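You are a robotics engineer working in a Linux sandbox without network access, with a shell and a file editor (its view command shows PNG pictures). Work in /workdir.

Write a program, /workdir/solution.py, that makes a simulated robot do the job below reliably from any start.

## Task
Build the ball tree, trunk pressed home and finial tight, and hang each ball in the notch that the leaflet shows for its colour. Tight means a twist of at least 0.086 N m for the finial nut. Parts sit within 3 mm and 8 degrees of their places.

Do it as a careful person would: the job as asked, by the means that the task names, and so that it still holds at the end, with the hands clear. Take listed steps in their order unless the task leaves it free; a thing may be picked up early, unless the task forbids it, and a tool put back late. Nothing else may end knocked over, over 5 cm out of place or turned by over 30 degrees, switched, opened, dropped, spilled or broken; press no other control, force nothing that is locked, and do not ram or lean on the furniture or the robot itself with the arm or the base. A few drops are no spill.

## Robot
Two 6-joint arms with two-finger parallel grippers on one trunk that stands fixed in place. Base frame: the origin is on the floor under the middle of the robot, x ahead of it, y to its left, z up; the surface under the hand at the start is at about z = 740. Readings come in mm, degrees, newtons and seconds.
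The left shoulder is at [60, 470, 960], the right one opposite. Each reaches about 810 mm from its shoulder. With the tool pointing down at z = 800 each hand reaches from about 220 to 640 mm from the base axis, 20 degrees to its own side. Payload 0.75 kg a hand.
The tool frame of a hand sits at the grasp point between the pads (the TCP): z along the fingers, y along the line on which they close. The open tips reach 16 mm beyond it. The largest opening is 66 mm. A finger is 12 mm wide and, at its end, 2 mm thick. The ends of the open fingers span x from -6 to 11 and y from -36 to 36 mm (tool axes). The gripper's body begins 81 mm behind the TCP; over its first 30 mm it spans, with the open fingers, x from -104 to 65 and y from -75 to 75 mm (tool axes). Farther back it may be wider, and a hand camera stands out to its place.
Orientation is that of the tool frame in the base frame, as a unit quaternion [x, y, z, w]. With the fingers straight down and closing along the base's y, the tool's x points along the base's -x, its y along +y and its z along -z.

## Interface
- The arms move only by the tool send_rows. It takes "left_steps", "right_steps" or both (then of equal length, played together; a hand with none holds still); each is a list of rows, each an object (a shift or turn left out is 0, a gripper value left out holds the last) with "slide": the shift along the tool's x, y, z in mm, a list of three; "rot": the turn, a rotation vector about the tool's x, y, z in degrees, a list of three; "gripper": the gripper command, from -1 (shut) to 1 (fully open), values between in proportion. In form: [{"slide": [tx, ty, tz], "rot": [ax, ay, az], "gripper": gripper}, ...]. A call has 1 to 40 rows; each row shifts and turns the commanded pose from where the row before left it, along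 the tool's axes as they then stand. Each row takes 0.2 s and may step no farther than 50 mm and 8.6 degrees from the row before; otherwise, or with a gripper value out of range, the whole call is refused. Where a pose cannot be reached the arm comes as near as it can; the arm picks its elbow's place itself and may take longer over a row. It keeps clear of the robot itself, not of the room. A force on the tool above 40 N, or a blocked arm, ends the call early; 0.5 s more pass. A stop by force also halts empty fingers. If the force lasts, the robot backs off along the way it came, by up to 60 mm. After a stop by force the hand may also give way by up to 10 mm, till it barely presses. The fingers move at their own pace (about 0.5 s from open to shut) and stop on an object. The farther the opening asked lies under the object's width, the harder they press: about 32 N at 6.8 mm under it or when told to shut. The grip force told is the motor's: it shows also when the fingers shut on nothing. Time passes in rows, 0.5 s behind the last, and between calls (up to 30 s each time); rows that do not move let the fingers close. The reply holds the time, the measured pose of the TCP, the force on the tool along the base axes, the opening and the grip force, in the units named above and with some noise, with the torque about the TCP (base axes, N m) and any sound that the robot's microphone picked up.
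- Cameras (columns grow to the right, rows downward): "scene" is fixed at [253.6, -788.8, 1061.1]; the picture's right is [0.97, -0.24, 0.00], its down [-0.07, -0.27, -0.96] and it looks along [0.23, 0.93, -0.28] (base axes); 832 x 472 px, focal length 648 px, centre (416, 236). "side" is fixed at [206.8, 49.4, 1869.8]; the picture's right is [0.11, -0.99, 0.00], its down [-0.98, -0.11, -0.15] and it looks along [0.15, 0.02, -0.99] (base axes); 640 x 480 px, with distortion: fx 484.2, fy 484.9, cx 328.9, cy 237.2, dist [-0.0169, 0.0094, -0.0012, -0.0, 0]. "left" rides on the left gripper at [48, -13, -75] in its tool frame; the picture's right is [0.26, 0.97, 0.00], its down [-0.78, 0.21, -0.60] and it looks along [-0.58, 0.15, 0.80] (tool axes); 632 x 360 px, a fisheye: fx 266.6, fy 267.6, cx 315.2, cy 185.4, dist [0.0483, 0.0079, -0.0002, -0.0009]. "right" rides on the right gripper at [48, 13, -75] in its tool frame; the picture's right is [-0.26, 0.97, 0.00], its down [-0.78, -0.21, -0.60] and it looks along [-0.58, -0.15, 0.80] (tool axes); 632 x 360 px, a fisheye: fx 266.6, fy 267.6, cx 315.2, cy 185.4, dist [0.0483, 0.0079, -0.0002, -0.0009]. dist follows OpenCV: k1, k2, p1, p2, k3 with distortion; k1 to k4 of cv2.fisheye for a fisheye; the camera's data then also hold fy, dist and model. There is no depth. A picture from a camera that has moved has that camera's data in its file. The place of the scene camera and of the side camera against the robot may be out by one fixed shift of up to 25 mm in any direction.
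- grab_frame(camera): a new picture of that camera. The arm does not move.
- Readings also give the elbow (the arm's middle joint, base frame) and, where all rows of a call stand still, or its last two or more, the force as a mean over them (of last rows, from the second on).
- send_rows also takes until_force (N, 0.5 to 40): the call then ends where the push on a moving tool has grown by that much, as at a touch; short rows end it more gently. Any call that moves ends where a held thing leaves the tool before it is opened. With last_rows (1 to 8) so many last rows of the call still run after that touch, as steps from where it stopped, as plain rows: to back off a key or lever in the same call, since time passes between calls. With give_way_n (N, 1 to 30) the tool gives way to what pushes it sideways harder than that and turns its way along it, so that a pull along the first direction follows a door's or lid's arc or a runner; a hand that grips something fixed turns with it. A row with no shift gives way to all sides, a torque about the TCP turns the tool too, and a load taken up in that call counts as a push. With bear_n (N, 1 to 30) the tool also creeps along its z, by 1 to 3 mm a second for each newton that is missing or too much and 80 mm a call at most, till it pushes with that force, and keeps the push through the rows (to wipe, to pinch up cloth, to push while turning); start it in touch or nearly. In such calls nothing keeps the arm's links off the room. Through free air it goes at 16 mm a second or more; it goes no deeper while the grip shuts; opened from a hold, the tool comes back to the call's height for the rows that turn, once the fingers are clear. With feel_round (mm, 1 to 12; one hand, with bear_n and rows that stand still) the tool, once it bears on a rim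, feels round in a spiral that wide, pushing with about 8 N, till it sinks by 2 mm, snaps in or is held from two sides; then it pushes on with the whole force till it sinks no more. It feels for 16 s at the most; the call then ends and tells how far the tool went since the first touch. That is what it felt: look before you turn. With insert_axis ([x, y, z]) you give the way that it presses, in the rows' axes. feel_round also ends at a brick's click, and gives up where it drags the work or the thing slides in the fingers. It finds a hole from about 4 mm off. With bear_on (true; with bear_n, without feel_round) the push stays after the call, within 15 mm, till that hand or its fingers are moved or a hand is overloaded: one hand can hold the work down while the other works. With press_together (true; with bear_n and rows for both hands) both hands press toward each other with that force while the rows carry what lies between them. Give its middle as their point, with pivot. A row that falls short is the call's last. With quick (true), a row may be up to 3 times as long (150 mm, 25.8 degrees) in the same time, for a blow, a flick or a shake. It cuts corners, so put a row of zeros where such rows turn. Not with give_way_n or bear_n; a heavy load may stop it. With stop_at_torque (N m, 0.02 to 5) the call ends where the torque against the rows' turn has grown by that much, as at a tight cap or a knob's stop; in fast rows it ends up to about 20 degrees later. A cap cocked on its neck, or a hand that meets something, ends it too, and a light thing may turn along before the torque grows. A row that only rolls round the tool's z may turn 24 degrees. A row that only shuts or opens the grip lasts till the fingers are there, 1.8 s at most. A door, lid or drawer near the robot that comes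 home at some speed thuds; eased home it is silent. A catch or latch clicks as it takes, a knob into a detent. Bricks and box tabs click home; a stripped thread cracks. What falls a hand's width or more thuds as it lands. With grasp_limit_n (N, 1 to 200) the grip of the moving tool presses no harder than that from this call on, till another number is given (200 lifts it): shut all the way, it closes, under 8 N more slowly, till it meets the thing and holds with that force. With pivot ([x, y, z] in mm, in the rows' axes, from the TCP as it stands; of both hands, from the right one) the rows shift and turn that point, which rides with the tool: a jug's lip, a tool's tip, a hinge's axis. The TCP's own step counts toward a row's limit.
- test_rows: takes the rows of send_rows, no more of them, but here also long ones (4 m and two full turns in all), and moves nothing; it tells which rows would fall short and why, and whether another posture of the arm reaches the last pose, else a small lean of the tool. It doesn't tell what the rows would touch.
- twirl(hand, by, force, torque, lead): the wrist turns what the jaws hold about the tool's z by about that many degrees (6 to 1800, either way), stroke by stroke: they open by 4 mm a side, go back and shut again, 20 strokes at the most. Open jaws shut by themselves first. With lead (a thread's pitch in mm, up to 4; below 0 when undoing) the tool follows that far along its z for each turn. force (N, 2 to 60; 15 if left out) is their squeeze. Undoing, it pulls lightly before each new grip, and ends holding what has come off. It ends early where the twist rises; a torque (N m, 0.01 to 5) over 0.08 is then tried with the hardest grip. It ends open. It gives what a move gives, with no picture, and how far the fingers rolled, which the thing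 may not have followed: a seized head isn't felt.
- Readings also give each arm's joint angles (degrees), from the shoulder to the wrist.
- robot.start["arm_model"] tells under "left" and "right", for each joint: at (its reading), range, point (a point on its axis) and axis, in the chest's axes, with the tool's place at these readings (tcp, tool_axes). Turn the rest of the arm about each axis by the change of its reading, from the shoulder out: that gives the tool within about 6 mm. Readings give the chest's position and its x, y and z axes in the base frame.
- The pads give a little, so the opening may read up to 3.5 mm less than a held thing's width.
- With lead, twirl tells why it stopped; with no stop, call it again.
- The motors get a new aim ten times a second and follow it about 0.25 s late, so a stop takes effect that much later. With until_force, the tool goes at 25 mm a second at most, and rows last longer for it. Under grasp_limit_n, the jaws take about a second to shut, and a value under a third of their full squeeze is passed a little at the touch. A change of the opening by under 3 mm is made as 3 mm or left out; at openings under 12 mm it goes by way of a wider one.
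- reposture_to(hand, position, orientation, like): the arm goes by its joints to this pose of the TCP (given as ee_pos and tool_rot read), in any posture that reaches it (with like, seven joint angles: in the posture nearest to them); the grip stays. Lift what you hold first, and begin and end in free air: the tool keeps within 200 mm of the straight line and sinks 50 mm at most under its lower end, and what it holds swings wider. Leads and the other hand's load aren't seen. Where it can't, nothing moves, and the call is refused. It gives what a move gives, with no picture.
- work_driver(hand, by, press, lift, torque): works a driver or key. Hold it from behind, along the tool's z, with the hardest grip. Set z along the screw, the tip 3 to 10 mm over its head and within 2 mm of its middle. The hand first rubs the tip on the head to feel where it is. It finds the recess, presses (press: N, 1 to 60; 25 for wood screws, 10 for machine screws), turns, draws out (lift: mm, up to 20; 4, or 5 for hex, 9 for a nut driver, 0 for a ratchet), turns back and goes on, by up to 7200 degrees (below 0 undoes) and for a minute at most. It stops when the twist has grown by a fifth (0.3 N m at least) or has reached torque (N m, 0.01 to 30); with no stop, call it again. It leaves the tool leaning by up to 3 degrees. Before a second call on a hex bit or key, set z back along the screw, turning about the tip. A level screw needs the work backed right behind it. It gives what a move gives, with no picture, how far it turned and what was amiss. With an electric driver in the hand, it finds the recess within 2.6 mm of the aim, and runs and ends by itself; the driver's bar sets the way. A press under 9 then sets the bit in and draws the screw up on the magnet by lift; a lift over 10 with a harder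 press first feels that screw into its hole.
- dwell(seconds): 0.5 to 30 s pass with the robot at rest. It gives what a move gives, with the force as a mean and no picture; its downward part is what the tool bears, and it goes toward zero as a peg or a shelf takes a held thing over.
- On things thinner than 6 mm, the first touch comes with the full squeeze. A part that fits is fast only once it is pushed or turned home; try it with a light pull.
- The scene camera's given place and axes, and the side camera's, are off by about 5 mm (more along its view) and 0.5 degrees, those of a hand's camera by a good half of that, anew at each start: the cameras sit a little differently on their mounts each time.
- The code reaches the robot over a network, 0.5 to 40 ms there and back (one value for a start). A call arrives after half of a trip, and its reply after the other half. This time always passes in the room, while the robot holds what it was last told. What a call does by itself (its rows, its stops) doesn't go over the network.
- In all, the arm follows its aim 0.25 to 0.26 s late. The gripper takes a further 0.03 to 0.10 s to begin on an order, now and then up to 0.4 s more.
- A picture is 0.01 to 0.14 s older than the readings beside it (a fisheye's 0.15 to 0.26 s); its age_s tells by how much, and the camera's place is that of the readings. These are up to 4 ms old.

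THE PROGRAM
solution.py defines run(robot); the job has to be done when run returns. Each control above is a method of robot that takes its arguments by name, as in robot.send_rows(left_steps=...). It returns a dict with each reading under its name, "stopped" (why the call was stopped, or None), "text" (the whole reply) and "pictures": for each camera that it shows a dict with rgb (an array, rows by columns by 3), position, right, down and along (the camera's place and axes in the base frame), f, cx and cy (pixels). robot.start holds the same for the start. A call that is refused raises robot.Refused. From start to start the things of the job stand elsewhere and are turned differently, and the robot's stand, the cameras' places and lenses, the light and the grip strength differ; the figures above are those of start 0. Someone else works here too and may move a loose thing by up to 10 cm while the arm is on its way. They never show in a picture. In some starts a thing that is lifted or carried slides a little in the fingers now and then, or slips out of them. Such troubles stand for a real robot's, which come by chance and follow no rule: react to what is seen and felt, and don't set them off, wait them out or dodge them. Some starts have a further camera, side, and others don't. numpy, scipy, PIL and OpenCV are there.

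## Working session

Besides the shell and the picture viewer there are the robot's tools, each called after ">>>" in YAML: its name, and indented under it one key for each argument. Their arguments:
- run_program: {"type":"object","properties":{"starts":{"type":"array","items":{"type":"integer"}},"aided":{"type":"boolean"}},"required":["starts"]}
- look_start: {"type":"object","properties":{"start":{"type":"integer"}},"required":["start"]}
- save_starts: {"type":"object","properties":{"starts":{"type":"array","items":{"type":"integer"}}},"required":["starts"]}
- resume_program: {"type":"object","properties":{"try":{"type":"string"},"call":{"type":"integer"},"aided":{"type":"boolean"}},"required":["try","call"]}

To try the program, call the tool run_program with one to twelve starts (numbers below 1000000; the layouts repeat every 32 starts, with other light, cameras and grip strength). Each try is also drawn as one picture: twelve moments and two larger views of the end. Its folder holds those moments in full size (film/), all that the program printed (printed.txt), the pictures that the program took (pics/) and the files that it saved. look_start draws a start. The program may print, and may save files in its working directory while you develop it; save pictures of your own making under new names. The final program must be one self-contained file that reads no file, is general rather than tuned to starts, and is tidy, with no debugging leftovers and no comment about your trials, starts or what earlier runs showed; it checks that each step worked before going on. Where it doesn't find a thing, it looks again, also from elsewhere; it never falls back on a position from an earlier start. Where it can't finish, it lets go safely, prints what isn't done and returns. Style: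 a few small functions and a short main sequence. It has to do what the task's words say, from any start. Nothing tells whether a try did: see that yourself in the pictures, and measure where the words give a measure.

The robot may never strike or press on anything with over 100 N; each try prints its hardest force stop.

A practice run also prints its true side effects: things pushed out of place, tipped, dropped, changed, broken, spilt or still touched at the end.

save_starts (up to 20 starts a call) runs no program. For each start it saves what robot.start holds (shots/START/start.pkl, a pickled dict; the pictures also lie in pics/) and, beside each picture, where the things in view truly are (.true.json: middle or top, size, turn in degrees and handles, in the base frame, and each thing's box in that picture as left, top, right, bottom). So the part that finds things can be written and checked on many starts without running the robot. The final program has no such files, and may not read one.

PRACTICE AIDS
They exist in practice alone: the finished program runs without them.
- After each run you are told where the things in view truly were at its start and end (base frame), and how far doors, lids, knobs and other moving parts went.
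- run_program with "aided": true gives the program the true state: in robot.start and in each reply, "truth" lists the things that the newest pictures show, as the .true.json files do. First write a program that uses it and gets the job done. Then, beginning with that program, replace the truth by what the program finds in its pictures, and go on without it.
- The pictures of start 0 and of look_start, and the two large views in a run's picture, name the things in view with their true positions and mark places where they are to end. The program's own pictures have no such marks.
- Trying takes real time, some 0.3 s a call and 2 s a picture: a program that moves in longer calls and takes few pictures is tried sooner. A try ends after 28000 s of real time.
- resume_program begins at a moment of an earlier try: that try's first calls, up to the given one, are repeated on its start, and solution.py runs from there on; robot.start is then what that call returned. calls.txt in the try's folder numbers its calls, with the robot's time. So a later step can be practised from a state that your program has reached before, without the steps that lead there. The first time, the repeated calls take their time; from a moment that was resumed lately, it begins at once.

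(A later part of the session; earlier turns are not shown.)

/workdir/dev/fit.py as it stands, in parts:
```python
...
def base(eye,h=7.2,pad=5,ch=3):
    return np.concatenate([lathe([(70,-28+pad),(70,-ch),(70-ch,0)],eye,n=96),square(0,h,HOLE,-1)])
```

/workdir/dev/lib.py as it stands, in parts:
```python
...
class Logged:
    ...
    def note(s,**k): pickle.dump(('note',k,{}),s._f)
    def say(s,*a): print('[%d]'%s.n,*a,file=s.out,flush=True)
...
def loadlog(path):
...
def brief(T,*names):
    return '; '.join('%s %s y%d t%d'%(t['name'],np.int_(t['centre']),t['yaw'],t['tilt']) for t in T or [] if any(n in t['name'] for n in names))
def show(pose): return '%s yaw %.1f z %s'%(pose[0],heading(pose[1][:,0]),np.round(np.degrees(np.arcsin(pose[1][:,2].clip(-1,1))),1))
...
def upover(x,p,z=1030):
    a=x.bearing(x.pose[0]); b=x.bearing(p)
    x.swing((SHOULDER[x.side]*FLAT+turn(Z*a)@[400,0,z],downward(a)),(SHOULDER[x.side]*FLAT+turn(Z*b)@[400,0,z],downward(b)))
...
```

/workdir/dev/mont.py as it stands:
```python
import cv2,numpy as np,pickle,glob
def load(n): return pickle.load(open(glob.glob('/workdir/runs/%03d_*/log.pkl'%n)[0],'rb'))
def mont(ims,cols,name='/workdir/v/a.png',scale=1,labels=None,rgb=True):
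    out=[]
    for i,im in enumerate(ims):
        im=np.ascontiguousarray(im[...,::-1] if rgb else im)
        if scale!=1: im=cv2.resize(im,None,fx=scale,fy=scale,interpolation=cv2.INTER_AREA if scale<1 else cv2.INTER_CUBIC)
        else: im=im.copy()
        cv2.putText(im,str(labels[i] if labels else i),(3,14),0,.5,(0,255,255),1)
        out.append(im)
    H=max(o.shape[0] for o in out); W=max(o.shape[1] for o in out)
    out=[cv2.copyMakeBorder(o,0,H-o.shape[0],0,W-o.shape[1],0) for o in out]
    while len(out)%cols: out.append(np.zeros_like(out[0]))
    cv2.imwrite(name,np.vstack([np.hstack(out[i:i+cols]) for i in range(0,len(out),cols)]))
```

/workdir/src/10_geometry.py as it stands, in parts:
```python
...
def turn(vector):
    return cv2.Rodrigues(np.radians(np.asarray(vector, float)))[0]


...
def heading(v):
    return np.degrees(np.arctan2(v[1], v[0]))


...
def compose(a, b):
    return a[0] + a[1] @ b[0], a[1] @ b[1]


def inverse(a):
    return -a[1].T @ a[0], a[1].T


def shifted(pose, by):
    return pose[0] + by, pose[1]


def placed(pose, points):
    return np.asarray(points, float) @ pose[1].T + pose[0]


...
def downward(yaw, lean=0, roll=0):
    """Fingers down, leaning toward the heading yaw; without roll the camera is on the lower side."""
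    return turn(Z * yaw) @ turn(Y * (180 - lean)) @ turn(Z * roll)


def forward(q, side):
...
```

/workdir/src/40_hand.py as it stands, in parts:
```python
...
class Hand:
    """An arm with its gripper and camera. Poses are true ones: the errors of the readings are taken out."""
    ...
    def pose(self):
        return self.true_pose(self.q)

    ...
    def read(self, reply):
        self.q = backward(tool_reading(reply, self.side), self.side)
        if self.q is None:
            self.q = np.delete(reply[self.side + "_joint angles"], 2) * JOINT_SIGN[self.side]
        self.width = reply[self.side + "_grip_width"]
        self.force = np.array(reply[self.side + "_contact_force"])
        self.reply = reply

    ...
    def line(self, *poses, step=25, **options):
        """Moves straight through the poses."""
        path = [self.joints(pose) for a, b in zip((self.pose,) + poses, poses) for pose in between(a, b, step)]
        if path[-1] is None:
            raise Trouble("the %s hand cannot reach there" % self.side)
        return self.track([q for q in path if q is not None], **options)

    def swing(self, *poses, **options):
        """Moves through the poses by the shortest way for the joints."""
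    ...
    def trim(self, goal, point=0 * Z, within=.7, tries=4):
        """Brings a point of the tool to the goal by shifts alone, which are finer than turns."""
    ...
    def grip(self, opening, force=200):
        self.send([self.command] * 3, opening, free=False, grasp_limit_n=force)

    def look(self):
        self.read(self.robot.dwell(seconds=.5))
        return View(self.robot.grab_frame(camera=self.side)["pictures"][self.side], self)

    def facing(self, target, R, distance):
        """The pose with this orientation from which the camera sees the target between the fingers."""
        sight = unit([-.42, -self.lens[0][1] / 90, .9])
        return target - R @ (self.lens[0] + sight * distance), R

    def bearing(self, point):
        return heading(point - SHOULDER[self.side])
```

```bash
cd /workdir; cat src/30_contours.py src/40_hand.py
```

```text
# ---------------------------------------------------------------- outlines of the parts
# An outline is an array with a row for each point: place, tangent, outward direction and kind of edge.

WOOD, HOLE, BRASS, ANY = range(4)
BASE_HIGH, BOARD_HIGH, BLOCK_HIGH, HUB_HIGH, BEAD_HIGH = 28, 20, 26, 14, 32
TRUNK_LONG, TENON, STUD, SHANK = 219, 20, 13, 93
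BALL, RING, RING_BORE, RING_UP, TAIL = 21, 15, 13.3, 40, 29
BOARD_HOLES = np.array([[x, y, 0] for x in (-102, -34, 34, 102) for y in (-36, 36)])
NUT_PROFILE = [(12, 0), (13.5, 3), (13.5, 13), (12.3, 21), (7.5, 29), (.5, 35)]


def outline(points, tangent, outward, kind):
    shape = points.shape
    return np.c_[points, np.broadcast_to(tangent, shape), np.broadcast_to(outward, shape), np.full(shape[0], kind)]


def moved(rows, pose):
    return np.c_[placed(pose, rows[:, :3]), rows[:, 3:6] @ pose[1].T, rows[:, 6:9] @ pose[1].T, rows[:, 9]]


def spokes(n):
    t = np.arange(n) * 2 * np.pi / n
    return np.c_[np.cos(t), np.sin(t), 0 * t]


def segment(a, b, outward, kind, step):
    n = max(2, int(norm(b - a) / step))
    return outline(a + np.outer(np.arange(1, n + 1) / (n + 1), b - a), unit(b - a), outward, kind)


def circle(centre, radius, kind, n):
    out = spokes(n)
    return outline(centre + out * radius, np.cross(Z, out), -out if kind == HOLE else out, kind)


def square_hole(z, half):
    return np.concatenate([segment(Z * z + half * (a - b), Z * z + half * (a + b), -a, HOLE, 1.2)
                           for a, b in ((X, Y), (Y, X), (-X, Y), (-Y, X))])


def box(low, high, eye, step):
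    corners = np.array([low, high], float)
    seen = np.array([eye < corners[0], eye > corners[1]])
    rows = [np.zeros((0, 10))]
    for k, u, v in itertools.product(range(3), (0, 1), (0, 1)):
        i, j = (k + 1) % 3, (k + 2) % 3
        if seen[u, i] != seen[v, j]:
            ends, out = corners.copy(), np.zeros(3)
            ends[:, i], ends[:, j], out[i], out[j] = corners[u, i], corners[v, j], 2 * u - 1, 2 * v - 1
            rows.append(segment(*ends, out, WOOD, step))
    return np.concatenate(rows)


def lathe(profile, eye, kind=WOOD, n=48, step=2):
    """The silhouette of a convex turned shape; its profile lists (radius, height) from the bottom up."""
    rz = np.array([(0, profile[0][1]), *profile, (0, profile[-1][1])], float)
    normal = unit(np.diff(rz, axis=0)[:, ::-1] * [1, -1])
    out, rows = spokes(n), []
    seen = normal[:, :1] * (out @ eye - rz[:-1, :1]) + normal[:, 1:] * (eye[2] - rz[:-1, 1:]) > 0
    for i in range(1, len(rz) - 1):
        rim, mean = out[seen[i - 1] != seen[i]], normal[i - 1] + normal[i]
        rows.append(outline(rim * rz[i, 0] + Z * rz[i, 1], np.cross(Z, rim), rim * mean[0] + Z * mean[1], kind))
        c = (rz[i, 0] - normal[i, 1] * (eye[2] - rz[i, 1]) / (normal[i, 0] + 1e-9)) / (norm(eye[:2]) + 1e-9)
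        for sign in (-1, 1) if abs(c) < 1 and i < len(rz) - 2 else ():
            e = turn(Z * (heading(eye) + sign * np.degrees(np.arccos(c))))[:, 0]
            ends = np.outer(rz[i:i + 2, 0], e) + np.outer(rz[i:i + 2, 1], Z)
            rows.append(segment(*ends, e * normal[i, 0] + Z * normal[i, 1], kind, step))
    return np.concatenate(rows)


def sphere(centre, radius, eye, n=48):
    axes, k = frame(eye - centre, [.3, .9, .1]), min(radius / norm(eye - centre), .99)
    out = spokes(n) @ axes.T
    return outline(centre + radius * (out * np.sqrt(1 - k * k) + axes[:, 2] * k), np.cross(axes[:, 2], out), out, ANY)


def behind_sphere(points, centre, radius, eye):
    way = unit(points - eye)
    along = way @ (centre - eye)
    return (norm(eye + way * along[:, None] - centre) < radius) & (along < norm(points - eye))


def base_outline(eye):
    """Origin: the mouth of the socket."""
    return np.concatenate([lathe([(70, -24), (70, -3), (67, 0)], eye, n=96), square_hole(0, 7.2)])


def board_outline(eye):
    """Origin: the middle of the top."""
    return np.concatenate([box([-135, -66, -BOARD_HIGH], [135, 66, 0], eye, 6)]
                          + [circle(hole, 10.8, HOLE, 16) for hole in BOARD_HOLES])


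def block_outline(eye):
    """Origin: the middle of the top."""
    return box([-45, -45, -BLOCK_HIGH], [45, 45, 0], eye, 3)


def trunk_outline(eye):
    """Origin: the shoulder above the tenon."""
    top = TRUNK_LONG - TENON
    step = top - STUD - SHANK
    return np.concatenate([lathe([(12, 0), (12, step)], eye, n=24, step=3),
                           box([-5, -5, step], [5, 5, top - STUD - 1.5], eye, 2.5),
                           lathe([(3, top - STUD), (3, top)], eye, ANY, n=12)])


def arm_outline(eye):
    """Origin: the middle of the hub. The bar runs along x."""
    rows = [box([-13, -13, -7], [13, 13, 7], eye, 1.5), square_hole(7 * np.sign(eye[2]), 5.5)]
    for sign, (a, b) in itertools.product((-1, 1), ((20, 62), (78, 114), (130, 140))):
        piece = box([min(sign * a, sign * b), -3, -7], [max(sign * a, sign * b), 3, 5], eye, 4)
        rows.append(piece[(abs(piece[:, 3]) > .5) | (abs(piece[:, 0]) > 139)])
    return np.concatenate(rows)


def bead_outline(eye):
    """Origin: the middle."""
    ball, top = sphere(0 * Z, 20.3, eye), BEAD_HIGH / 2 * np.sign(eye[2])
    face = [circle(Z * top, 12.5, WOOD, 32), square_hole(top, 5.5)] if abs(eye[2]) > 25 else []
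    return np.concatenate([ball[abs(ball[:, 2]) < BEAD_HIGH / 2]] + face)


def nut_outline(eye):
    """Origin: the middle. The tip points along z."""
    return lathe([(r, z - 14) for r, z in NUT_PROFILE], eye)


def ring_outline(eye):
    """Origin: the middle of the ring, whose axis is x. The ball lies along -z."""
    out = np.roll(spokes(32), 1, axis=1)
    out = out[out[:, 2] > -.9]
    tangent, rows = np.cross(X, out), []
    across = unit(np.cross(tangent, out * RING - eye))
    for way in (across, -across):
        radius = np.where((way * out).sum(1) > 0, RING, RING_BORE)
        rows.append(outline(out * radius[:, None] + X * 2.2 * np.sign(way[:, :1]), tangent, way, BRASS))
    rows = np.concatenate(rows)
    return rows[~behind_sphere(rows[:, :3], -Z * RING_UP, BALL + 1, eye)]


def ball_outline(eye):
    return np.concatenate([ring_outline(eye), sphere(-Z * RING_UP, BALL, eye)])


# ---------------------------------------------------------------- fitting outlines to pictures

def find_edges(view, rows, reach):
    """Seeks an edge across each outline point: normals, pixels found, their weights, and what is in sight."""
    points, kind = rows[:, :3], rows[:, 9:]
    uv = view.project(points)
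    side = np.cross(rows[:, 3:6], points - view.eye)
    side = unit(side * np.sign((side * rows[:, 6:9]).sum(1))[:, None])
    tangent = unit(view.project(points + .2 * rows[:, 3:6]) - uv)
    normal = tangent[:, ::-1] * [1, -1]
    normal *= np.sign(((view.project(points + .2 * side) - uv) * normal).sum(1))[:, None]
    steps = np.arange(-reach - 1.5, reach + 1.6, .5)
    line = uv[:, None] + normal[:, None] * steps[:, None]
    profile = sum(sample(view.channels, line + tangent[:, None] * k) for k in (-1, 0, 1)) / 3
    light, red, green = np.moveaxis(profile[:, :-4] - profile[:, 4:], 2, 0) / (profile[..., 0].mean(1)[:, None] + 15)
    size = np.sqrt(light ** 2 + red ** 2 + 2 * green ** 2)
    edge = np.select([kind == WOOD, kind == HOLE, kind == BRASS],
                     [np.maximum(red, 0) + .15 * size, light, .7 * red + green], size).clip(0)
    steps, hidden = steps[2:-2], sample(view.hidden, line[:, 2:-2], 1) > .1
    peak = np.pad((edge[:, 1:-1] >= edge[:, :-2]) & (edge[:, 1:-1] > edge[:, 2:]), ((0, 0), (1, 1)))
    merit = (peak & ~hidden) * (np.minimum(edge, .35) + .1 * edge) * (1 - .5 * (steps / (reach + .5)) ** 2)
    i, k = merit.argmax(1).clip(1, len(steps) - 2), np.arange(len(uv))
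    a, b, c = edge[k, i - 1], edge[k, i], edge[k, i + 1]
    offset = steps[i] + .5 * np.clip(.5 * (a - c) / (a - 2 * b + c - 1e-9), -.5, .5)
    seen = ~hidden[:, len(steps) // 2]
    return normal, uv + normal * offset[:, None], np.clip((b - .04) / .16, 0, 1) * (merit[k, i] > 0) * seen, seen


class Fit:
    """The pose near a guess at which an outline meets the edges in some views, and a score from 0 to 1.

    The spread tells how far the guess may be out: mm along, then degrees about the base's axes.
    """

    def __init__(self, views, shape, guess, spread, reaches=(8, 5, 3, 2, 2)):
        prior, change = np.diag(1 / np.array(spread, float) ** 2), np.zeros(6)
        self.pose = guess
        for reach in reaches:
            slope, error, weight, seen = map(np.concatenate, zip(*[self.measure(v, shape, reach) for v in views]))
            step = np.zeros(6)
            for scale in (reach / 2, reach / 3, reach / 4, reach / 4):
                trust = weight / (1 + ((error - slope @ step) / scale) ** 2) ** 2 / max(.5, scale) ** 2
                step = np.linalg.solve(slope.T @ (slope * trust[:, None]) + prior,
                                       slope.T @ (trust * error) - prior @ change)
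            change += step
            self.pose = guess[0] + change[:3], turn(change[3:]) @ guess[1]
        self.good = weight * (abs(error - slope @ step) < 1 + .3 * (len(views) > 1))
        self.seen = seen.mean()
        self.score = self.good.sum() / max(seen.sum(), .25 * len(seen))

    def measure(self, view, shape, reach):
        own = shape(placed(inverse(self.pose), view.eye))
        rows = moved(own, self.pose)
        normal, found, weight, seen = find_edges(view, rows, reach)
        self.edges = own[:, :3], normal, found
        uv = view.project(rows[:, :3])
        slope = np.stack([((view.project(rows[:, :3] + .1 * e) - uv) * normal).sum(1) / .1 for e in (X, Y, Z)], 1)
        slope = np.c_[slope, np.radians(np.cross(rows[:, :3] - self.pose[0], slope))]
        return slope, ((found - uv) * normal).sum(1), weight, seen


# ---------------------------------------------------------------- moving a hand

LENS_AXES = np.array([[-.2551, .9669, -.0004], [-.7754, -.2048, -.5973], [-.5776, -.1521, .802]]).T
FRICTION = np.array([.3, .62, .42, .1, .1, .25])
OPEN = 66.0


class Hand:
    """An arm with its gripper and camera. Poses are true ones: the errors of the readings are taken out."""

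    def __init__(self, robot, side):
        self.robot, self.side = robot, side
        mirror = np.diag([1, -1 if side == "left" else 1, 1])
        axes = mirror @ LENS_AXES @ np.diag([mirror[1, 1], 1, 1])
        self.lens = mirror @ [48.65, 12.47, -74.24], frame(axes[:, 2], axes[:, 0])
        self.errors = np.zeros(12)
        self.sag = np.zeros(6)
        self.read(robot.start)
        self.command = tool_reading(robot.start, side)

    def true_pose(self, q):
        return forward(q + self.errors[:6], self.side)

    def true_lens(self):
        return self.lens[0] + self.errors[6:9], turn(self.errors[9:12]) @ self.lens[1]

    @property
    def pose(self):
        return self.true_pose(self.q)

    def joints(self, pose):
        """The readings at which the tool has this pose, or None if the arm cannot get there."""
        q = backward(pose, self.side)
        if q is None:
            return None
        q = q - self.errors[:6]
        return q if (q > JOINT_LOW).all() and (q < JOINT_HIGH).all() and q[4] > 8 else None

    def read(self, reply):
        self.q = backward(tool_reading(reply, self.side), self.side)
        if self.q is None:
            self.q = np.delete(reply[self.side + "_joint angles"], 2) * JOINT_SIGN[self.side]
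        self.width = reply[self.side + "_grip_width"]
        self.force = np.array(reply[self.side + "_contact_force"])
        self.reply = reply

    def follows(self, q, command):
        """Where friction lets joints at q come to rest under a commanded pose."""
        aim = backward(command, self.side)
        return q if aim is None else np.clip(q, aim + self.sag - FRICTION, aim + self.sag + FRICTION)

    def send(self, commands, opening=None, free=True, **options):
        """Sends commanded poses as rows; tells whether they all ran. Moves in free air refine the sag."""
        poses, expected = [self.command], self.q
        for command in commands:
            poses += between(poses[-1], command, 48, 8.3)
            expected = self.follows(expected, command)
        rows = [{"slide": (a[1].T @ (b[0] - a[0])).tolist(), "rot": turn_vector(a[1].T @ b[1]).tolist()}
                for a, b in zip(poses, poses[1:])]
        if opening is not None:
            rows[0]["gripper"] = float(np.clip(2 * opening / OPEN - 1, -1, 1))
        for i in range(0, len(rows), 40):
            self.read(self.robot.send_rows(**{self.side + "_steps": rows[i:i + 40]}, **options))
            if self.reply["stopped"]:
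                self.command = tool_reading(self.reply, self.side)
                return False
        self.command = poses[-1]
        if free:
            self.sag += .6 * np.clip(self.q - expected, -1.5, 1.5)
        return True

    def track(self, path, **options):
        """Follows joint readings, each commanded ahead by the friction that will hold it back."""
        q, way, commands = self.q, np.zeros(6), []
        for i, goal in enumerate(path):
            ahead = path[min(i + 2, len(path) - 1)] - q
            way = np.where(abs(ahead) > .12, np.sign(ahead), way)
            commands.append(forward(goal - self.sag + way * FRICTION, self.side))
            q = goal
        return self.send(commands + commands[-1:], **options)

    def line(self, *poses, step=25, **options):
        """Moves straight through the poses."""
        path = [self.joints(pose) for a, b in zip((self.pose,) + poses, poses) for pose in between(a, b, step)]
        if path[-1] is None:
            raise Trouble("the %s hand cannot reach there" % self.side)
        return self.track([q for q in path if q is not None], **options)

    def swing(self, *poses, **options):
        """Moves through the poses by the shortest way for the joints."""
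        path = [self.q]
        for goal in map(self.joints, poses):
            if goal is None:
                raise Trouble("the %s hand cannot reach there" % self.side)
            path += list(np.linspace(path[-1], goal, int(max(abs(goal - path[-1]) / [4, 4, 4, 7, 7, 7])) + 2)[1:])
        return self.track(path[1:], **options)

    def trim(self, goal, point=0 * Z, within=.7, tries=4):
        """Brings a point of the tool to the goal by shifts alone, which are finer than turns."""
        for _ in range(tries):
            if norm(placed(self.pose, point) - goal) < within:
                return
            command = self.command
            for _ in range(40):
                miss = goal - placed(self.true_pose(self.follows(self.q, command)), point)
                command = shifted(command, .5 * miss)
            self.send(between(self.command, command, 3) + [command])

    def grip(self, opening, force=200):
        self.send([self.command] * 3, opening, free=False, grasp_limit_n=force)

    def look(self):
        self.read(self.robot.dwell(seconds=.5))
        return View(self.robot.grab_frame(camera=self.side)["pictures"][self.side], self)

    def facing(self, target, R, distance):
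        """The pose with this orientation from which the camera sees the target between the fingers."""
        sight = unit([-.42, -self.lens[0][1] / 90, .9])
        return target - R @ (self.lens[0] + sight * distance), R

    def bearing(self, point):
        return heading(point - SHOULDER[self.side])
```

```bash
cd /workdir; cat dev/lib.py; cat solution.py; ls runs
```

```text
import glob,pickle,time,sys,os
for _f in sorted(glob.glob('/workdir/src/*.py')): exec(compile(open(_f).read(),_f,'exec'))
from mont import mont
np.set_printoptions(suppress=True,precision=1,linewidth=200)
class Logged:
    def __init__(s,robot):
        s._r=robot; s.start=robot.start; s.Refused=robot.Refused; s._f=open('log.pk','wb'); s.n=0; s._w('start',{},robot.start); s.truth=robot.start.get('truth'); s.out=open('out.txt','w')
    def _w(s,name,k,r):
        r=dict(r); r['pictures']={c:dict(p,rgb=cv2.imencode('.png',p['rgb'])[1]) for c,p in r['pictures'].items()}
        pickle.dump((name,k,r),s._f); s._f.flush()
    def note(s,**k): pickle.dump(('note',k,{}),s._f)
    def say(s,*a): print('[%d]'%s.n,*a,file=s.out,flush=True)
    def __getattr__(s,name):
        def call(**k):
            r=getattr(s._r,name)(**k); s.n+=1; s._w(name,k,r); s.truth=r.get('truth') or s.truth
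            if r.get('stopped'): s.say('STOP',r['stopped'])
            return r
        return call
def loadlog(path):
    if isinstance(path,int): path=glob.glob('/workdir/runs/%03d_*/log.pk'%path)[0]
    elif isinstance(path,tuple): path='/workdir/runs/%03d_start%d/log.pk'%path
    out=[]
    with open(path,'rb') as f:
        while True:
            try: n,k,r=pickle.load(f)
            except EOFError: return out
            for p in r.get('pictures',{}).values(): p['rgb']=cv2.imdecode(p['rgb'],1)
            out.append((n,k,r))
class Stub: pass
def views(n):
    L=loadlog(n); rb=Stub(); rb.start=L[0][2]; H={h:Hand(rb,h) for h in SHOULDER}; out=[]; tag=''; last=L[0][2]; i=0
    for name,k,r in L[1:]:
        if name=='note':
            if 'cal' in k: H[k['h']].errors=k['cal'][:12]
            tag=k.get('tag',tag); continue
        i+=1
        if name=='grab_frame':
            c=k['camera']; pic=r['pictures'][c]
            if c in H: v=View(pic,H[c])
            else: v=Stub(); v.rgb=pic['rgb']
            v.pic=pic; v.tag=tag; v.truth=r.get('truth'); v.last=last; v.n=i; v.cam=c; out.append(v)
        elif 'time' in r: last=r
    return out
def overlay(v,items,scale=2,crop=None):
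    im=cv2.resize(v.rgb,None,fx=scale,fy=scale,interpolation=cv2.INTER_CUBIC); U=[]
    for shape,pose in items:
        uv=v.project(placed(pose,shape(placed(inverse(pose),v.eye))[:,:3])); U.append(uv)
        for u in uv: cv2.circle(im,tuple(np.round(((u+.5)*scale-.5)*8).astype(int).clip(-99999,99999).tolist()),5,(255,0,255),-1,cv2.LINE_AA,3)
    if crop:
        U=np.concatenate(U); lo=np.maximum(U.min(0)-crop,0); hi=U.max(0)+crop; a=(lo*scale).astype(int); b=(hi*scale).astype(int); im=im[a[1]:b[1],a[0]:b[0]]
    return im
def rect(v,o,a,b,ra,rb,s=8,grid=5):
    A=np.arange(ra[0]*s,ra[1]*s)/s; B=np.arange(rb[1]*s,rb[0]*s,-1)/s
    P=np.array(o,float)+A[None,:,None]*np.array(a)+B[:,None,None]*np.array(b)
    im=cv2.remap(v.rgb,v.project(P).astype(np.float32),None,cv2.INTER_CUBIC)
    for x in range(int(np.ceil(ra[0]/grid))*grid,ra[1],grid):
        for y in range(int(np.ceil(rb[0]/grid))*grid,rb[1],grid): cv2.circle(im,(int((x-ra[0])*s),int((rb[1]-y)*s)),2 if x%(4*grid)==0 and y%(4*grid)==0 else 1,(255,0,255) if x and y else (0,255,0),-1)
    return im
def truths(T):
    out={}
    for t in T or []: out.setdefault(t['name'],[]).append(t)
    return out
def brief(T,*names):
    return '; '.join('%s %s y%d t%d'%(t['name'],np.int_(t['centre']),t['yaw'],t['tilt']) for t in T or [] if any(n in t['name'] for n in names))
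def show(pose): return '%s yaw %.1f z %s'%(pose[0],heading(pose[1][:,0]),np.round(np.degrees(np.arcsin(pose[1][:,2].clip(-1,1))),1))
def bundle(hand,V,shape,guess):
    sig=np.array([.05,1,1,3,3,3,2,2,3,.3,.3,.3,20,20,1,10]); y=np.zeros(16)
    def put(y):
        x=y*sig; hand.errors=x[:12]
        for v in V: v.place()
        return guess[0]+x[12:15],turn(Z*x[15])@guess[1]
    for it in range(3):
        pose=put(y); O=[]
        for v in V:
            f=Fit([v],shape,pose,[9,9,5,3,3,3] if it==0 else [3,3,3,1,1,1],(24,16,10,6,3,2) if it==0 else (6,3,2,2))
            if f.score>.6: O.append((v,[e[f.good>.5] for e in f.edges]))
        def res(y):
            pose=put(y); out=[((v.project(placed(pose,P))-u)*n).sum(1)*6/np.sqrt(len(P)) for v,(P,n,u) in O]; res.e=np.array([norm(o)/6 for o in out])
            return np.concatenate(out+[y])
        y=least_squares(res,y).x; res(y)
    return put(y),res.e
def calib(x,t):
    c=np.array(t['centre'])+[0,0,t['size'][2]/2]; az=x.bearing(c); V=[]
    for da,tilt,roll,d in [(0,0,0,200),(0,25,0,240),(35,20,0,200),(70,5,0,170),(0,10,90,200),(0,15,-90,200),(-70,5,0,170),(-35,20,0,200),(0,-10,0,150)]:
        pose=x.facing(c,downward(az+da,tilt,roll),d)
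        if x.joints(pose) is None: continue
        x.swing(pose); V.append(x.look())
    left=x.side=='left'
    pose,e=bundle(x,V,base_outline if left else board_outline,(c,turn(Z*(t['yaw']+(0 if left else 90)))))
    x.robot.note(cal=x.errors,h=x.side); x.robot.say('cal',np.round(x.errors,2).tolist(),pose[0]-c,np.round(e,2).tolist()); return pose
class Replay:
    """answers the first n calls from a log, then hands over to the robot"""
    def __init__(s,log,n,robot=None):
        s.L=[l for l in loadlog(log) if l[0]!='note']; s.start=s.L[0][2]; s.n=n; s.i=0; s.robot=robot; s.Refused=robot.Refused if robot else KeyError; s.hands=[]
        s.cmd={h:tool_reading(s.start,h) for h in SHOULDER}; s.warned=False
    def __getattr__(s,name):
        def call(**k):
            if s.i>=s.n:
                if s.robot is None: raise SystemExit('log ends')
                return getattr(s.robot,name)(**k)
            s.i+=1; n,k0,r=s.L[s.i]
            if n!=name: raise SystemExit('call %d differs: %s, was %s'%(s.i,name,n))
            if repr(k)!=repr(k0) and not s.warned: s.warned=True; print('call %d has other arguments'%s.i)
            return r
        return call
def upover(x,p,z=1030):
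    a=x.bearing(x.pose[0]); b=x.bearing(p)
    x.swing((SHOULDER[x.side]*FLAT+turn(Z*a)@[400,0,z],downward(a)),(SHOULDER[x.side]*FLAT+turn(Z*b)@[400,0,z],downward(b)))
def best(x,poses):
    c=[(abs(x.joints(p)[5]),i) for i,p in enumerate(poses) if x.joints(p) is not None]
    return min(c)[1]
def tp(t,shift,dz=0):
    return np.array(t['centre'])+shift+Z*dz,turn(Z*t['yaw'])@turn(Y*t['tilt'])
import sys; sys.path.insert(0,'/workdir/dev')
from lib import *
def run(robot):
    robot=Logged(Replay(13,58,robot)); T=truths(robot.start['truth']); say=robot.say
    x,r=Hand(robot,'left'),Hand(robot,'right')
    r.swing((np.array([300,-450,1050.]),downward(0)))
    base=calib(x,T['tree base'][0]); sh=(base[0]-T['tree base'][0]['centre'])*FLAT
    tr=tp(T['tree trunk'][0],sh,-90); az=x.bearing(tr[0]); upover(x,tr[0])
    x.swing(x.facing(tr[0]+Z*110,downward(az,10),220)); v=x.look()
    f=Fit([v],block_outline,tr,[6,6,1,.5,.5,3],(14,8,4,2,2)); say('block',show(f.pose),f.score)
    f=Fit([v],trunk_outline,f.pose,[1,1,1,1,1,.5]); say('trunk',show(f.pose),f.score); tr=f.pose
    G=[(tr[0]+Z*165,downward(heading(tr[1][:,0])+a)) for a in (0,90,180,270)]; g=G[best(x,G)]
    x.swing(shifted(g,Z*70),opening=40); v=x.look(); f=Fit([v],trunk_outline,tr,[2,2,1,1,1,.5]); say('trunk',show(f.pose),f.score)
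    g=(placed(f.pose,Z*165),g[1]); x.line(g); say('err',x.pose[0]-g[0]); x.trim(g[0]); say('err',x.pose[0]-g[0]); x.grip(0); say('w',x.width,x.force)
    held=compose(inverse(x.pose),(tr[0],frame(Z,x.pose[1][:,0])))
    x.line(shifted(x.pose,Z*60)); robot.note(tag='held'); v=x.look(); say(x.force,brief(robot.truth,'trunk'))
    f=Fit([v],trunk_outline,compose(x.pose,held),[3,3,2,2,2,.5]); held=compose(inverse(x.pose),f.pose); say('held',show(held),f.score)
    G=[compose((base[0]+Z*50,base[1]@turn(Z*a)),inverse(held)) for a in (0,90,180,270)]; k=best(x,G); x.swing(G[k])
    v=x.look(); f=Fit([v],base_outline,base,[3,3,1,1,1,1]); say('base',show(f.pose),f.score,f.seen); base=f.pose
    f=Fit([v],trunk_outline,compose(x.pose,held),[3,3,2,2,2,.5]); held=compose(inverse(x.pose),f.pose); say('held',show(held),f.score)
    tip=placed(held,-Z*TENON); x.line(compose((base[0]+Z*24,frame(Z,base[1]@turn(Z*90*k)@X)),inverse(held)))
    say('err',placed(x.pose,tip)-base[0]); x.trim(base[0]+Z*4,tip); say('err',placed(x.pose,tip)-base[0]); v=x.look(); say(brief(robot.truth,'trunk','base'))
    x.send([x.command]*3,free=False,bear_n=25,feel_round=3); say(x.reply['text'][:300],placed(x.pose,tip)-base[0],x.force)
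    v=x.look(); say(brief(robot.truth,'trunk','base'),x.force)
    x.command=tool_reading(x.reply,'left')
    robot.note(tag='pressed'); v=x.look()
    def tell(*a): say(*a,x.pose[0],x.force,'w',x.width,x.reply.get('left_mean force'),[k for k in x.reply if 'sound' in k],brief(robot.truth,'tree','notched','green'))
    x.send([x.command]*15,free=False,bear_n=30); tell('pressed'); x.look(); tell()
    x.grip(30); x.command=tool_reading(x.reply,'left'); x.line(x.pose); x.look(); tell('released')
    x.line((base[0]+Z*165,frame(-Z,x.pose[1][:,0]))); x.trim(base[0]+Z*165); x.grip(0)
    x.line(shifted(x.pose,Z*15)); x.look(); tell('lifted'); x.read(robot.dwell(seconds=4)); x.look(); tell()
    x.line(shifted(x.pose,np.array([-40,-20,0.]))); x.look(); tell('moved')
    x.line((x.pose[0]*FLAT+Z*932,x.pose[1])); x.look(); tell('down'); x.grip(40); base=(x.pose[0]*FLAT+Z*768,frame(Z,x.pose[1][:,0])); x.line(shifted(x.pose,Z*70))
    def thread(t,shape,dz,w,quarter,seat):
        p=tp(t,sh); G=[(p[0]+Z*dz,downward(heading(p[1][:,0])+a)) for a in ((0,180) if shape is arm_outline else (0,90,180,270))]; g=G[best(x,G)]
        upover(x,p[0]); x.swing(shifted(g,Z*60),opening=w); v=x.look(); f=Fit([v],shape,p,[8,8,1,.5,.5,3],(24,14,8,4,2,2)); say('part',show(f.pose),f.score); p=f.pose
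        G=[(p[0]+Z*dz,downward(heading(p[1][:,0])+a)) for a in (0,90,180,270)]; g=min(G,key=lambda a:norm(turn_vector(a[1].T@g[1])))
        x.line(shifted(g,Z*25),g); x.trim(g[0]); x.grip(0); held=compose(inverse(x.pose),p); tell('gripped'); x.line(shifted(x.pose,Z*100))
        upover(x,base[0]); A=[0,180] if shape is arm_outline else [0,90,180,270]; A=[a+quarter for a in A]
        G=[compose((base[0]+Z*230,base[1]@turn(Z*a)),inverse(held)) for a in A]; k=best(x,G); x.swing(G[k]); robot.note(tag='over'); v=x.look()
        f=Fit([v],shape,compose(x.pose,held),[2,2,2,2,2,2]); say('held',show(held),show(compose(inverse(x.pose),f.pose)),f.score); held=compose(inverse(x.pose),f.pose)
        f=Fit([v],base_outline,base,[3,3,.5,.3,.3,.1]); say('base',show(f.pose),f.score,f.seen); b=f.pose
        R=frame(Z,b[1]@turn(Z*A[k])@X); hh=7 if shape is arm_outline else 16
        x.line(compose((b[0]+Z*(203+hh),R),inverse(held))); x.trim(b[0]+Z*(201+hh),held[0]); x.look(); tell('above',placed(x.pose,held[0])-b[0])
        for z in (180+hh,seat):
            x.line(compose((b[0]+Z*z,R),inverse(held)),step=6,free=False); x.look(); tell('in',placed(x.pose,held[0])-b[0])
        x.grip(w); x.line((x.pose[0]*FLAT+Z*1010,x.pose[1])); x.look(); tell('done')
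    thread(T['notched arm'][0],arm_outline,11,42,0,112)
    thread(T['green bead'][0],bead_outline,6,60,0,126)
    thread(T['notched arm'][1],arm_outline,11,42,90,149)
    thread(T['green bead'][1],bead_outline,6,60,0,171)
003_start5
004_start0
005_start0
006_start0
007_start0
007_start1
007_start2
007_start4
008_start2
009_start1
010_start1
011_start1
012_start1
013_start4
014_start4
```

View /workdir/start0/pics/000_scene.png

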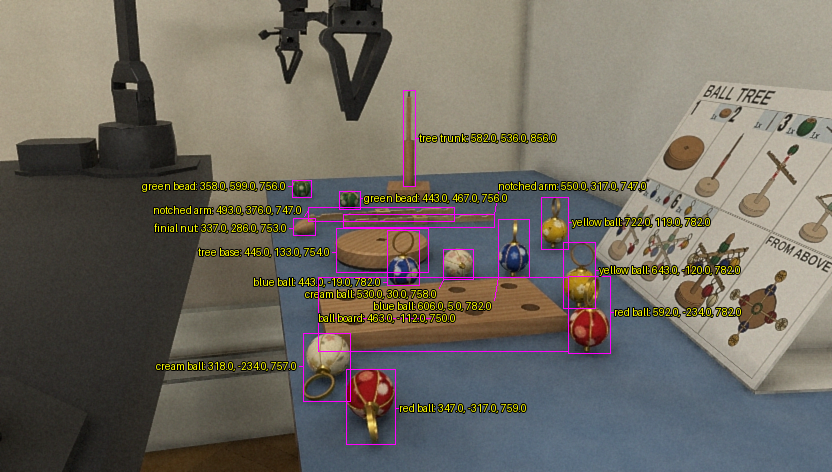

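View /workdir/start0/pics/000_side.png

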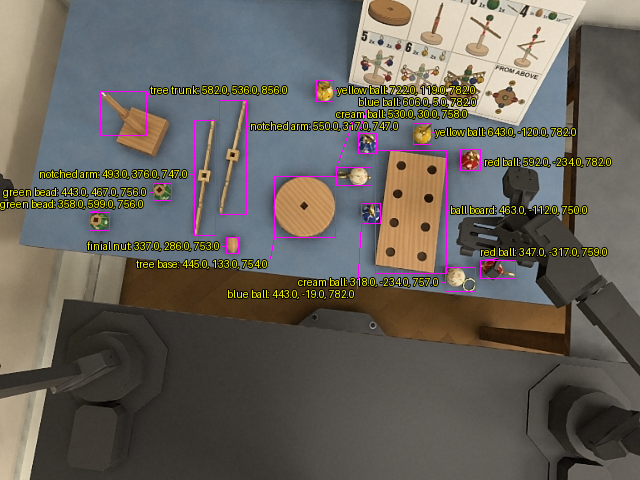

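```bash
cd /workdir; ls runs/014_start4 runs/014_start4/film | head -60; cat runs/014_start4/out.txt | cut -c1-260 | tail -32; cat dev/mont.py
```

```text
runs/014_start4:
calls.txt
film
film.png
log.pk
out.txt
pics
printed.txt
solution.py

runs/014_start4/film:
00_0s.png
01_23s.png
02_44s.png
03_55s.png
04_75s.png
05_108s.png
06_127s.png
07_150s.png
08_179s.png
09_200s.png
10_240s.png
11_275s.png
[89] part [491.7 470.5 745.8] yaw -0.5 z [-0.4 -0.  89.6] 0.9312685261601987
[95] gripped [490.5 470.8 756. ] [ 6.4 -0.1  0.4] w 25.1 [5.25, -0.5, -0.31] [] tree base [472 295 754] y-49 t0; notched arm [486 457 747] y-2 t0; green bead [293 377 756] y79 t0; notched arm [516 507 747] y2 t0; green bead [374 739 756] y-16 t0; tree trunk [4
[100] held [-1.5 -0.3 10.1] yaw -179.6 z [  1.6   0.1 -88.4] [-2.1  0.  11.7] yaw -179.6 z [  1.4   0.5 -88.5] 0.66420383217894
[100] base [481.7 308.1 767.9] yaw 131.5 z [ 0.  0. 90.] 0.5120330161236702 0.9791666666666666
[104] above [  0.3  -0.  208.3] [480.6 309.3 988. ] [ 5.3 -2.6  1.1] w 25.1 [6.28, -2.73, 1.03] [] tree base [472 295 754] y-49 t0; notched arm [472 295 978] y-50 t1; green bead [293 377 756] y79 t0; notched arm [516 507 747] y2 t0; green bead [374 739 756] y-
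[107] in [  0.4  -0.5 188.1] [480.8 308.9 967.8] [ 2.2 -0.5  6. ] w 25.1 [2.36, -0.33, 5.34] [] tree base [472 295 754] y-49 t0; notched arm [472 294 958] y-50 t1; green bead [293 377 756] y79 t0; notched arm [516 507 747] y2 t0; green bead [374 739 756] y-16 
[110] in [  1.   -0.5 111.9] [481.4 308.8 891.5] [-0.8  0.2  3.1] w 25.1 [0.05, -0.09, 2.78] [] tree base [472 295 754] y-49 t0; notched arm [473 295 882] y-50 t1; green bead [293 377 756] y79 t0; notched arm [516 507 747] y2 t0; green bead [374 739 756] y-16 
[114] done [ 481.7  308.5 1010.2] [ 0.4  0.  -3.3] w 41.9 [-0.16, -0.18, -2.98] [] tree base [472 295 754] y-49 t0; notched arm [472 295 871] y-50 t0; green bead [293 377 756] y79 t0; notched arm [516 507 747] y2 t0; green bead [374 739 756] y-16 t0; tree trun
[118] part [300.  386.1 755.4] yaw 77.3 z [-0.4 -0.1 89.6] 0.8797608079581425
[124] gripped [300.5 386.7 761.5] [ 1.7 -1.3  0.1] w 38.6 [1.07, -0.94, 0.32] [] tree base [472 295 754] y-49 t0; notched arm [472 295 871] y-51 t0; green bead [294 378 756] y79 t0; notched arm [516 507 747] y2 t0; green bead [374 739 756] y-16 t0; tree trunk 
[129] held [ 0.3 -0.6  6. ] yaw 89.2 z [  0.8  -0.2 -89.1] [-0.   0.3  5.2] yaw 87.8 z [  1.6  -0.2 -88.4] 0.7217469957139757
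[129] base [482.1 308.1 768.1] yaw 131.5 z [ 0.   0.1 89.9] 0.5260360024192117 0.9166666666666666
[134] above [ -0.2  -0.  217.4] [481.8 307.8 990.6] [-5.6  1.9 -2. ] w 38.6 [-6.78, 2.84, -2.27] [] tree base [472 295 754] y-49 t0; notched arm [472 295 871] y-51 t0; green bead [472 294 985] y42 t2; notched arm [516 507 747] y2 t0; green bead [374 739 756] y
[137] in [  0.1   0.4 195.8] [482.1 308.3 969. ] [ 1.6 -0.1  2.7] w 38.6 [1.25, -0.48, 3.22] [] tree base [472 295 754] y-49 t0; notched arm [472 295 871] y-51 t0; green bead [473 294 964] y42 t2; notched arm [516 507 747] y2 t0; green bead [374 739 756] y-16 
[140] in [ -0.6   0.7 126.2] [481.4 308.5 899.5] [ 1.  -0.2  4.8] w 38.6 [1.46, -0.24, 4.06] [] tree base [472 295 754] y-49 t0; notched arm [472 295 871] y-51 t1; green bead [472 295 894] y41 t1; notched arm [516 507 747] y2 t0; green bead [374 739 756] y-16 
[144] done [ 480.3  308.6 1009.7] [ 0.4 -0.7 -2.3] w 59.7 [-0.36, -0.41, -2.93] [] tree base [472 295 754] y-49 t0; notched arm [472 295 871] y-51 t0; green bead [472 295 894] y41 t0; notched arm [516 507 747] y2 t0; green bead [374 739 756] y-16 t0; tree trun
[148] part [520.  521.5 745.5] yaw 2.9 z [-0.4  0.1 89.6] 0.9422918434351519
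[152] gripped [521.  522.1 757. ] [-5.7  0.   1.7] w 25.1 [-5.07, -0.01, 1.02] [] tree base [472 295 754] y-49 t0; notched arm [472 295 871] y-51 t0; green bead [472 295 894] y41 t0; notched arm [517 508 748] y2 t0; green bead [374 739 756] y-16 t0; tree trunk
[157] held [ 0.9 -0.5 11.5] yaw -179.6 z [  1.1   0.1 -88.9] [-0.8  0.4 11.4] yaw -179.7 z [  0.9   0.3 -89. ] 0.7454592985265395
[157] base [481.2 308.  767.6] yaw 131.5 z [-0.   0.  89.9] 0.45007381582618655 0.9236111111111112
[163] above [ -0.2  -0.5 207.9] [480.8 306.8 986.9] [ 2.6 -1.4  1.6] w 25.1 [2.47, -0.17, 1.87] [] tree base [472 295 754] y-49 t0; notched arm [472 295 871] y-51 t0; green bead [472 295 894] y41 t0; notched arm [471 293 977] y40 t0; green bead [374 739 756] y
[166] in [  0.    1.8 183.3] [481.  309.  962.3] [ 1.2 -0.3  3.6] w 25.1 [2.34, 0.23, 4.25] [] tree base [472 295 754] y-49 t0; notched arm [472 295 871] y-51 t0; green bead [472 295 894] y41 t0; notched arm [472 295 953] y40 t1; green bead [374 739 756] y-16 
[169] in [  0.5   1.4 147.5] [481.6 308.6 926.5] [ 1.5 -0.9  8.5] w 25.1 [2.05, -0.45, 7.59] [] tree base [472 295 754] y-49 t0; notched arm [472 295 871] y-51 t0; green bead [472 295 894] y41 t1; notched arm [472 294 917] y41 t1; green bead [374 739 756] y-16
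[173] done [ 479.9  308.9 1008. ] [ 3.3 -1.  -0.8] w 41.9 [2.63, -0.84, -0.92] [] tree base [472 295 754] y-49 t0; notched arm [472 295 871] y-51 t0; green bead [472 295 894] y41 t0; notched arm [472 295 917] y41 t0; green bead [374 739 756] y-16 t0; tree trun
[177] part [385.  752.8 756. ] yaw -17.4 z [ 0.1  0.1 89.9] 0.1694805046607708
[183] gripped [384.6 751.8 761.3] [4.2 3.4 0.4] w 38.3 [3.28, 3.37, -0.27] [] tree base [472 295 754] y-49 t0; notched arm [472 295 871] y-51 t0; green bead [472 295 894] y41 t0; notched arm [472 295 917] y41 t0; green bead [385 735 758] y-14 t9; tree trunk [4
[188] held [-1.1 -0.2  5.4] yaw -90.4 z [  0.5   0.9 -89. ] [-1.7 -0.9  6.8] yaw -91.2 z [  0.2   0.2 -89.7] 0.21406407626170032
[188] base [481.8 308.2 767.8] yaw 131.5 z [ 0.  0. 90.] 0.4181839336048473 0.9166666666666666
[195] above [  0.3  -0.  217.5] [481.7 310.  992.1] [-4.9  1.2 -2.2] w 38.3 [-4.31, 1.32, -2.29] [] tree base [472 295 754] y-49 t0; notched arm [472 295 871] y-51 t0; green bead [472 295 894] y41 t0; notched arm [472 295 917] y41 t0; green bead [469 301 988] 
[198] in [  1.7  -3.1 199.7] [483.  306.9 974.3] [ 2.1 -1.4  4.2] w 38.3 [2.05, -1.65, 5.31] [] tree base [472 295 754] y-49 t0; notched arm [472 295 871] y-51 t0; green bead [472 295 894] y41 t0; notched arm [472 295 917] y40 t0; green bead [470 297 970] y-13
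[201] in [  2.3  -5.  198.2] [483.4 305.2 972.7] [-6.   1.5 27.9] w 38.3 [-6.61, 1.6, 27.81] [] tree base [472 295 754] y-49 t0; notched arm [473 295 871] y-51 t0; green bead [473 295 894] y41 t0; notched arm [472 295 917] y40 t0; green bead [471 295 969] y-13
[205] done [ 481.2  307.6 1011.4] [-0.5  0.2 -2.6] w 60.4 [-0.16, 0.5, -3.08] [] tree base [472 295 754] y-49 t0; notched arm [472 295 871] y-51 t0; green bead [472 295 894] y41 t0; notched arm [472 295 917] y40 t0; green bead [472 295 940] y-141 t0; tree trun
import cv2,numpy as np,pickle,glob
def load(n): return pickle.load(open(glob.glob('/workdir/runs/%03d_*/log.pkl'%n)[0],'rb'))
def mont(ims,cols,name='/workdir/v/a.png',scale=1,labels=None,rgb=True):
    out=[]
    for i,im in enumerate(ims):
        im=np.ascontiguousarray(im[...,::-1] if rgb else im)
        if scale!=1: im=cv2.resize(im,None,fx=scale,fy=scale,interpolation=cv2.INTER_AREA if scale<1 else cv2.INTER_CUBIC)
        else: im=im.copy()
        cv2.putText(im,str(labels[i] if labels else i),(3,14),0,.5,(0,255,255),1)
        out.append(im)
    H=max(o.shape[0] for o in out); W=max(o.shape[1] for o in out)
    out=[cv2.copyMakeBorder(o,0,H-o.shape[0],0,W-o.shape[1],0) for o in out]
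    while len(out)%cols: out.append(np.zeros_like(out[0]))
    cv2.imwrite(name,np.vstack([np.hstack(out[i:i+cols]) for i in range(0,len(out),cols)]))
```

```bash
cd /workdir; cat >> dev/lib.py <<'E'
def resumed(robot,*logs):
    """hands with the calibration noted in these logs, their commands set anew"""
    H={h:Hand(robot,h) for h in SHOULDER}
    for l in logs:
        for n,k,r in loadlog(l):
            if n=='note' and 'cal' in k: H[k['h']].errors=k['cal'][:12]; robot.note(**k)
    return H['left'],H['right']
def resync(x):
    p=forward(x.q-x.sag,x.side)
    x.read(x.robot.reposture_to(hand=x.side,position=p[0].tolist(),orientation=Rotation.from_matrix(p[1]).as_quat().tolist(),like=x.reply[x.side+'_joint angles'])); x.command=p
E
python -c "
import json;T=json.load(open('truth0.json'))['4']
for t in T: print(t['name'],t['centre'],t['yaw'],t['tilt'])
"; tail -4 runs/014_start4/calls.txt | cut -c1-200; grep -c . runs/014_start4/calls.txt; head -3 runs/014_start4/calls.txt | cut -c1-200
```

```text
tree base [509.0, 309.0, 754.0] -49.0 0
notched arm [487.0, 457.0, 747.0] -2.0 0
green bead [293.0, 377.0, 756.0] 79.0 0
red ball [405.0, 101.0, 782.0] -171.0 0
red ball [481.0, 123.0, 782.0] -135.0 0
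cream ball [625.0, -36.0, 759.0] 89.0 98
cream ball [360.0, -141.0, 782.0] -32.0 0
notched arm [516.0, 507.0, 747.0] 2.0 0
green bead [374.0, 739.0, 756.0] -16.0 0
blue ball [538.0, -118.0, 782.0] -157.0 0
blue ball [564.0, 158.0, 782.0] 103.0 0
yellow ball [464.0, -114.0, 782.0] -57.0 0
yellow ball [386.0, -46.0, 791.0] 0.0 0
tree trunk [453.0, 606.0, 856.0] -116.0 0
finial nut [319.0, 586.0, 753.0] 2.0 98
ball board [420.0, -10.0, 750.0] -90.0 0
202 272.4 s send_rows
203 273.7 s send_rows
204 274.7 s dwell
205 274.7 s grab_frame
205
1 3.8 s send_rows
2 5.4 s send_rows
3 6.4 s dwell
```

```bash
cd /workdir; cat > solution.py <<'E'
import sys; sys.path.insert(0,'/workdir/dev')
from lib import *
def run(robot):
    robot=Logged(robot); say=robot.say
    x,r=resumed(robot,14); sh=np.array([9.7,13,0.])
    def tell(*a): say(*a,x.pose[0],x.force,np.round(x.reply['left_torque'],3).tolist(),'w',x.width,brief(robot.truth,'nut','trunk'),x.reply['text'].split('\n')[0][:100] if 'sound' in x.reply['text'] else '')
    p0=x.pose[0]; t=x.reply['time']; resync(x); tell('resync',p0,x.reply['time']-t,x.reply['text'][:200])
    p=(np.array([319,586,753.5])+sh,turn(Z*2)@turn(Y*98))
    upover(x,p[0]); x.swing(x.facing(p[0],downward(2,0),150),opening=45); robot.note(tag='nut'); v=x.look()
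    f=Fit([v],nut_outline,p,[10,10,.5,1,1,8],(24,14,8,4,2,2)); say('nut',show(f.pose),f.score); p=f.pose
    R=downward(heading(p[1][:,2]),-38); c=placed(p,-5*Z); g=(c-R[:,2]*5,R)
    x.swing(shifted(g,-R[:,2]*40)); v=x.look(); f=Fit([v],nut_outline,p,[3,3,1,1,1,3]); say('nut',show(f.pose),f.score); p=f.pose
    R=downward(heading(p[1][:,2]),-38); c=placed(p,-5*Z); g=(c-R[:,2]*5,R)
    x.line(g,step=10); x.trim(g[0]); x.look(); tell('at'); x.grip(0); held=compose(inverse(x.pose),p); x.look(); tell('gripped')
    x.line(shifted(x.pose,Z*60)); R=downward(10,50); spot=np.array([380,580,754.])
    g=(spot-R@held[0],R); x.swing(shifted(g,Z*40)); v=x.look(); tell('turned')
    f=Fit([v],nut_outline,compose(x.pose,held),[3,3,3,5,5,5]); say('held',show(held),show(compose(inverse(x.pose),f.pose)),show(f.pose),f.score); held=compose(inverse(x.pose),f.pose)
    g=(spot+Z*3-R@held[0],R); x.line(g,step=8); x.look(); tell('down'); x.grip(45); x.look(); tell('open')
    x.line(shifted(x.pose,-R[:,2]*50+Z*20)); R=downward(10); x.swing((spot+Z*50,R)); v=x.look(); tell('above')
    f=Fit([v],nut_outline,(spot,np.eye(3)),[8,8,1,.5,.5,1],(24,14,8,4,2,2)); say('nut',show(f.pose),f.score); p=f.pose
    g=(p[0]*FLAT+Z*760,R); x.line(g,step=10); x.trim(g[0]); x.grip(0); held=compose(inverse(x.pose),p); x.look(); tell('gripped')
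    x.line(shifted(x.pose,Z*100)); base=(np.array([481.8,308.2,768]),turn(Z*131.5)); upover(x,base[0]); R=downward(x.bearing(base[0]))
    x.swing((base[0]+Z*245,R)); robot.note(tag='over'); v=x.look(); tell('over')
    f=Fit([v],nut_outline,compose(x.pose,held),[2,2,2,2,2,2]); say('held',show(held),show(compose(inverse(x.pose),f.pose)),f.score); held=compose(inverse(x.pose),f.pose)
    f=Fit([v],base_outline,base,[3,3,.5,.3,.3,.1]); say('base',show(f.pose),f.score,f.seen); b=f.pose
    end=placed(held,-14*Z); x.line((b[0]+Z*206-R@end,R)); x.trim(b[0]+Z*204,end); x.look(); tell('above',placed(x.pose,end)-b[0])
    for z in (201,198,195,192,188):
        x.line((b[0]+Z*z-R@end,R),step=3,free=False); x.look(); tell('in',z,placed(x.pose,end)-b[0])
        if x.force[2]>14: break
    x.read(robot.twirl(hand='left',by=720,force=15,torque=.12,lead=1)); say(x.reply['text'][:500]); x.look(); tell('twirled')
E
```

```text
(no output)
```

>>> resume_program:
  try: "014_start4"
  call: 205
  aided: true

```text
start 4: the program crashed; ended at 297 s after 17 calls; force stops 0; side effects: bt finial is still touched; picture: runs/015_start4/film.png
truly, at the start (base frame, mm): tree base middle [509.0, 309.0, 754.0], turned -49.0 degrees; notched arm middle [487.0, 457.0, 747.0], turned -2.0 degrees; green bead middle [293.0, 377.0, 756.0], turned 79.0 degrees; red ball middle [405.0, 101.0, 782.0], turned -171.0 degrees; red ball middle [481.0, 123.0, 782.0], turned -135.0 degrees; cream ball middle [625.0, -36.0, 759.0], turned 89.0 degrees; cream ball middle [360.0, -141.0, 782.0], turned -32.0 degrees; notched arm middle [516.0, 507.0, 747.0], turned 2.0 degrees; green bead middle [374.0, 739.0, 756.0], turned -16.0 degrees; blue ball middle [538.0, -118.0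, 782.0], turned -157.0 degrees; blue ball middle [564.0, 158.0, 782.0], turned 103.0 degrees; yellow ball middle [464.0, -114.0, 782.0], turned -57.0 degrees; yellow ball middle [386.0, -46.0, 791.0], turned 0.0 degrees; tree trunk middle [453.0, 606.0, 856.0], turned -116.0 degrees; finial nut middle [319.0, 586.0, 753.0], turned 2.0 degrees; ball board middle [420.0, -10.0, 750.0], turned -90.0 degrees
truly, at the end (base frame, mm): tree base middle [472.0, 295.0, 754.0], turned -49.0 degrees; notched arm middle [472.0, 295.0, 871.0], turned -51.0 degrees; green bead middle [472.0, 295.0, 894.0], turned 41.0 degrees; red ball middle [405.0, 101.0, 782.0], turned -171.0 degrees; red ball middle [481.0, 123.0, 782.0], turned -135.0 degrees; cream ball middle [625.0, -36.0, 759.0], turned 89.0 degrees; cream ball middle [360.0, -141.0, 782.0], turned -32.0 degrees; notched arm middle [472.0, 295.0, 917.0], turned 40.0 degrees; green bead middle [472.0, 295.0, 940.0], turned -141.0 degrees; blue ball middle [538.0, -118.0, 782.0], turned -157.0 degrees; blue ball middle [564.0, 158.0, 782.0], turned 103.0 degrees; yellow ball middle [464.0, -114.0, 782.0], turned -57.0 degrees; yellow ball middle [386.0, -46.0, 791.0], turned 0.0 degrees; tree trunk middle [472.0, 295.0, 858.0], turned 130.0 degrees; finial nut middle [319.0, 586.0, 813.0], turned -14.0 degrees; trunk block middle [449.0, 605.0, 753.0], turned -116.0 degrees
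Traceback (most recent call last):
  File "solution.py", line 16, in run
    g=(spot-R@held[0],R); x.swing(shifted(g,Z*40)); v=x.look(); tell('turned')
                          ~~~~~~~^^^^^^^^^^^^^^^^^
  File "/workdir/src/40_hand.py", line 96, in swing
    raise Trouble("the %s hand cannot reach there" % self.side)
lib.Trouble: the left hand cannot reach there
```

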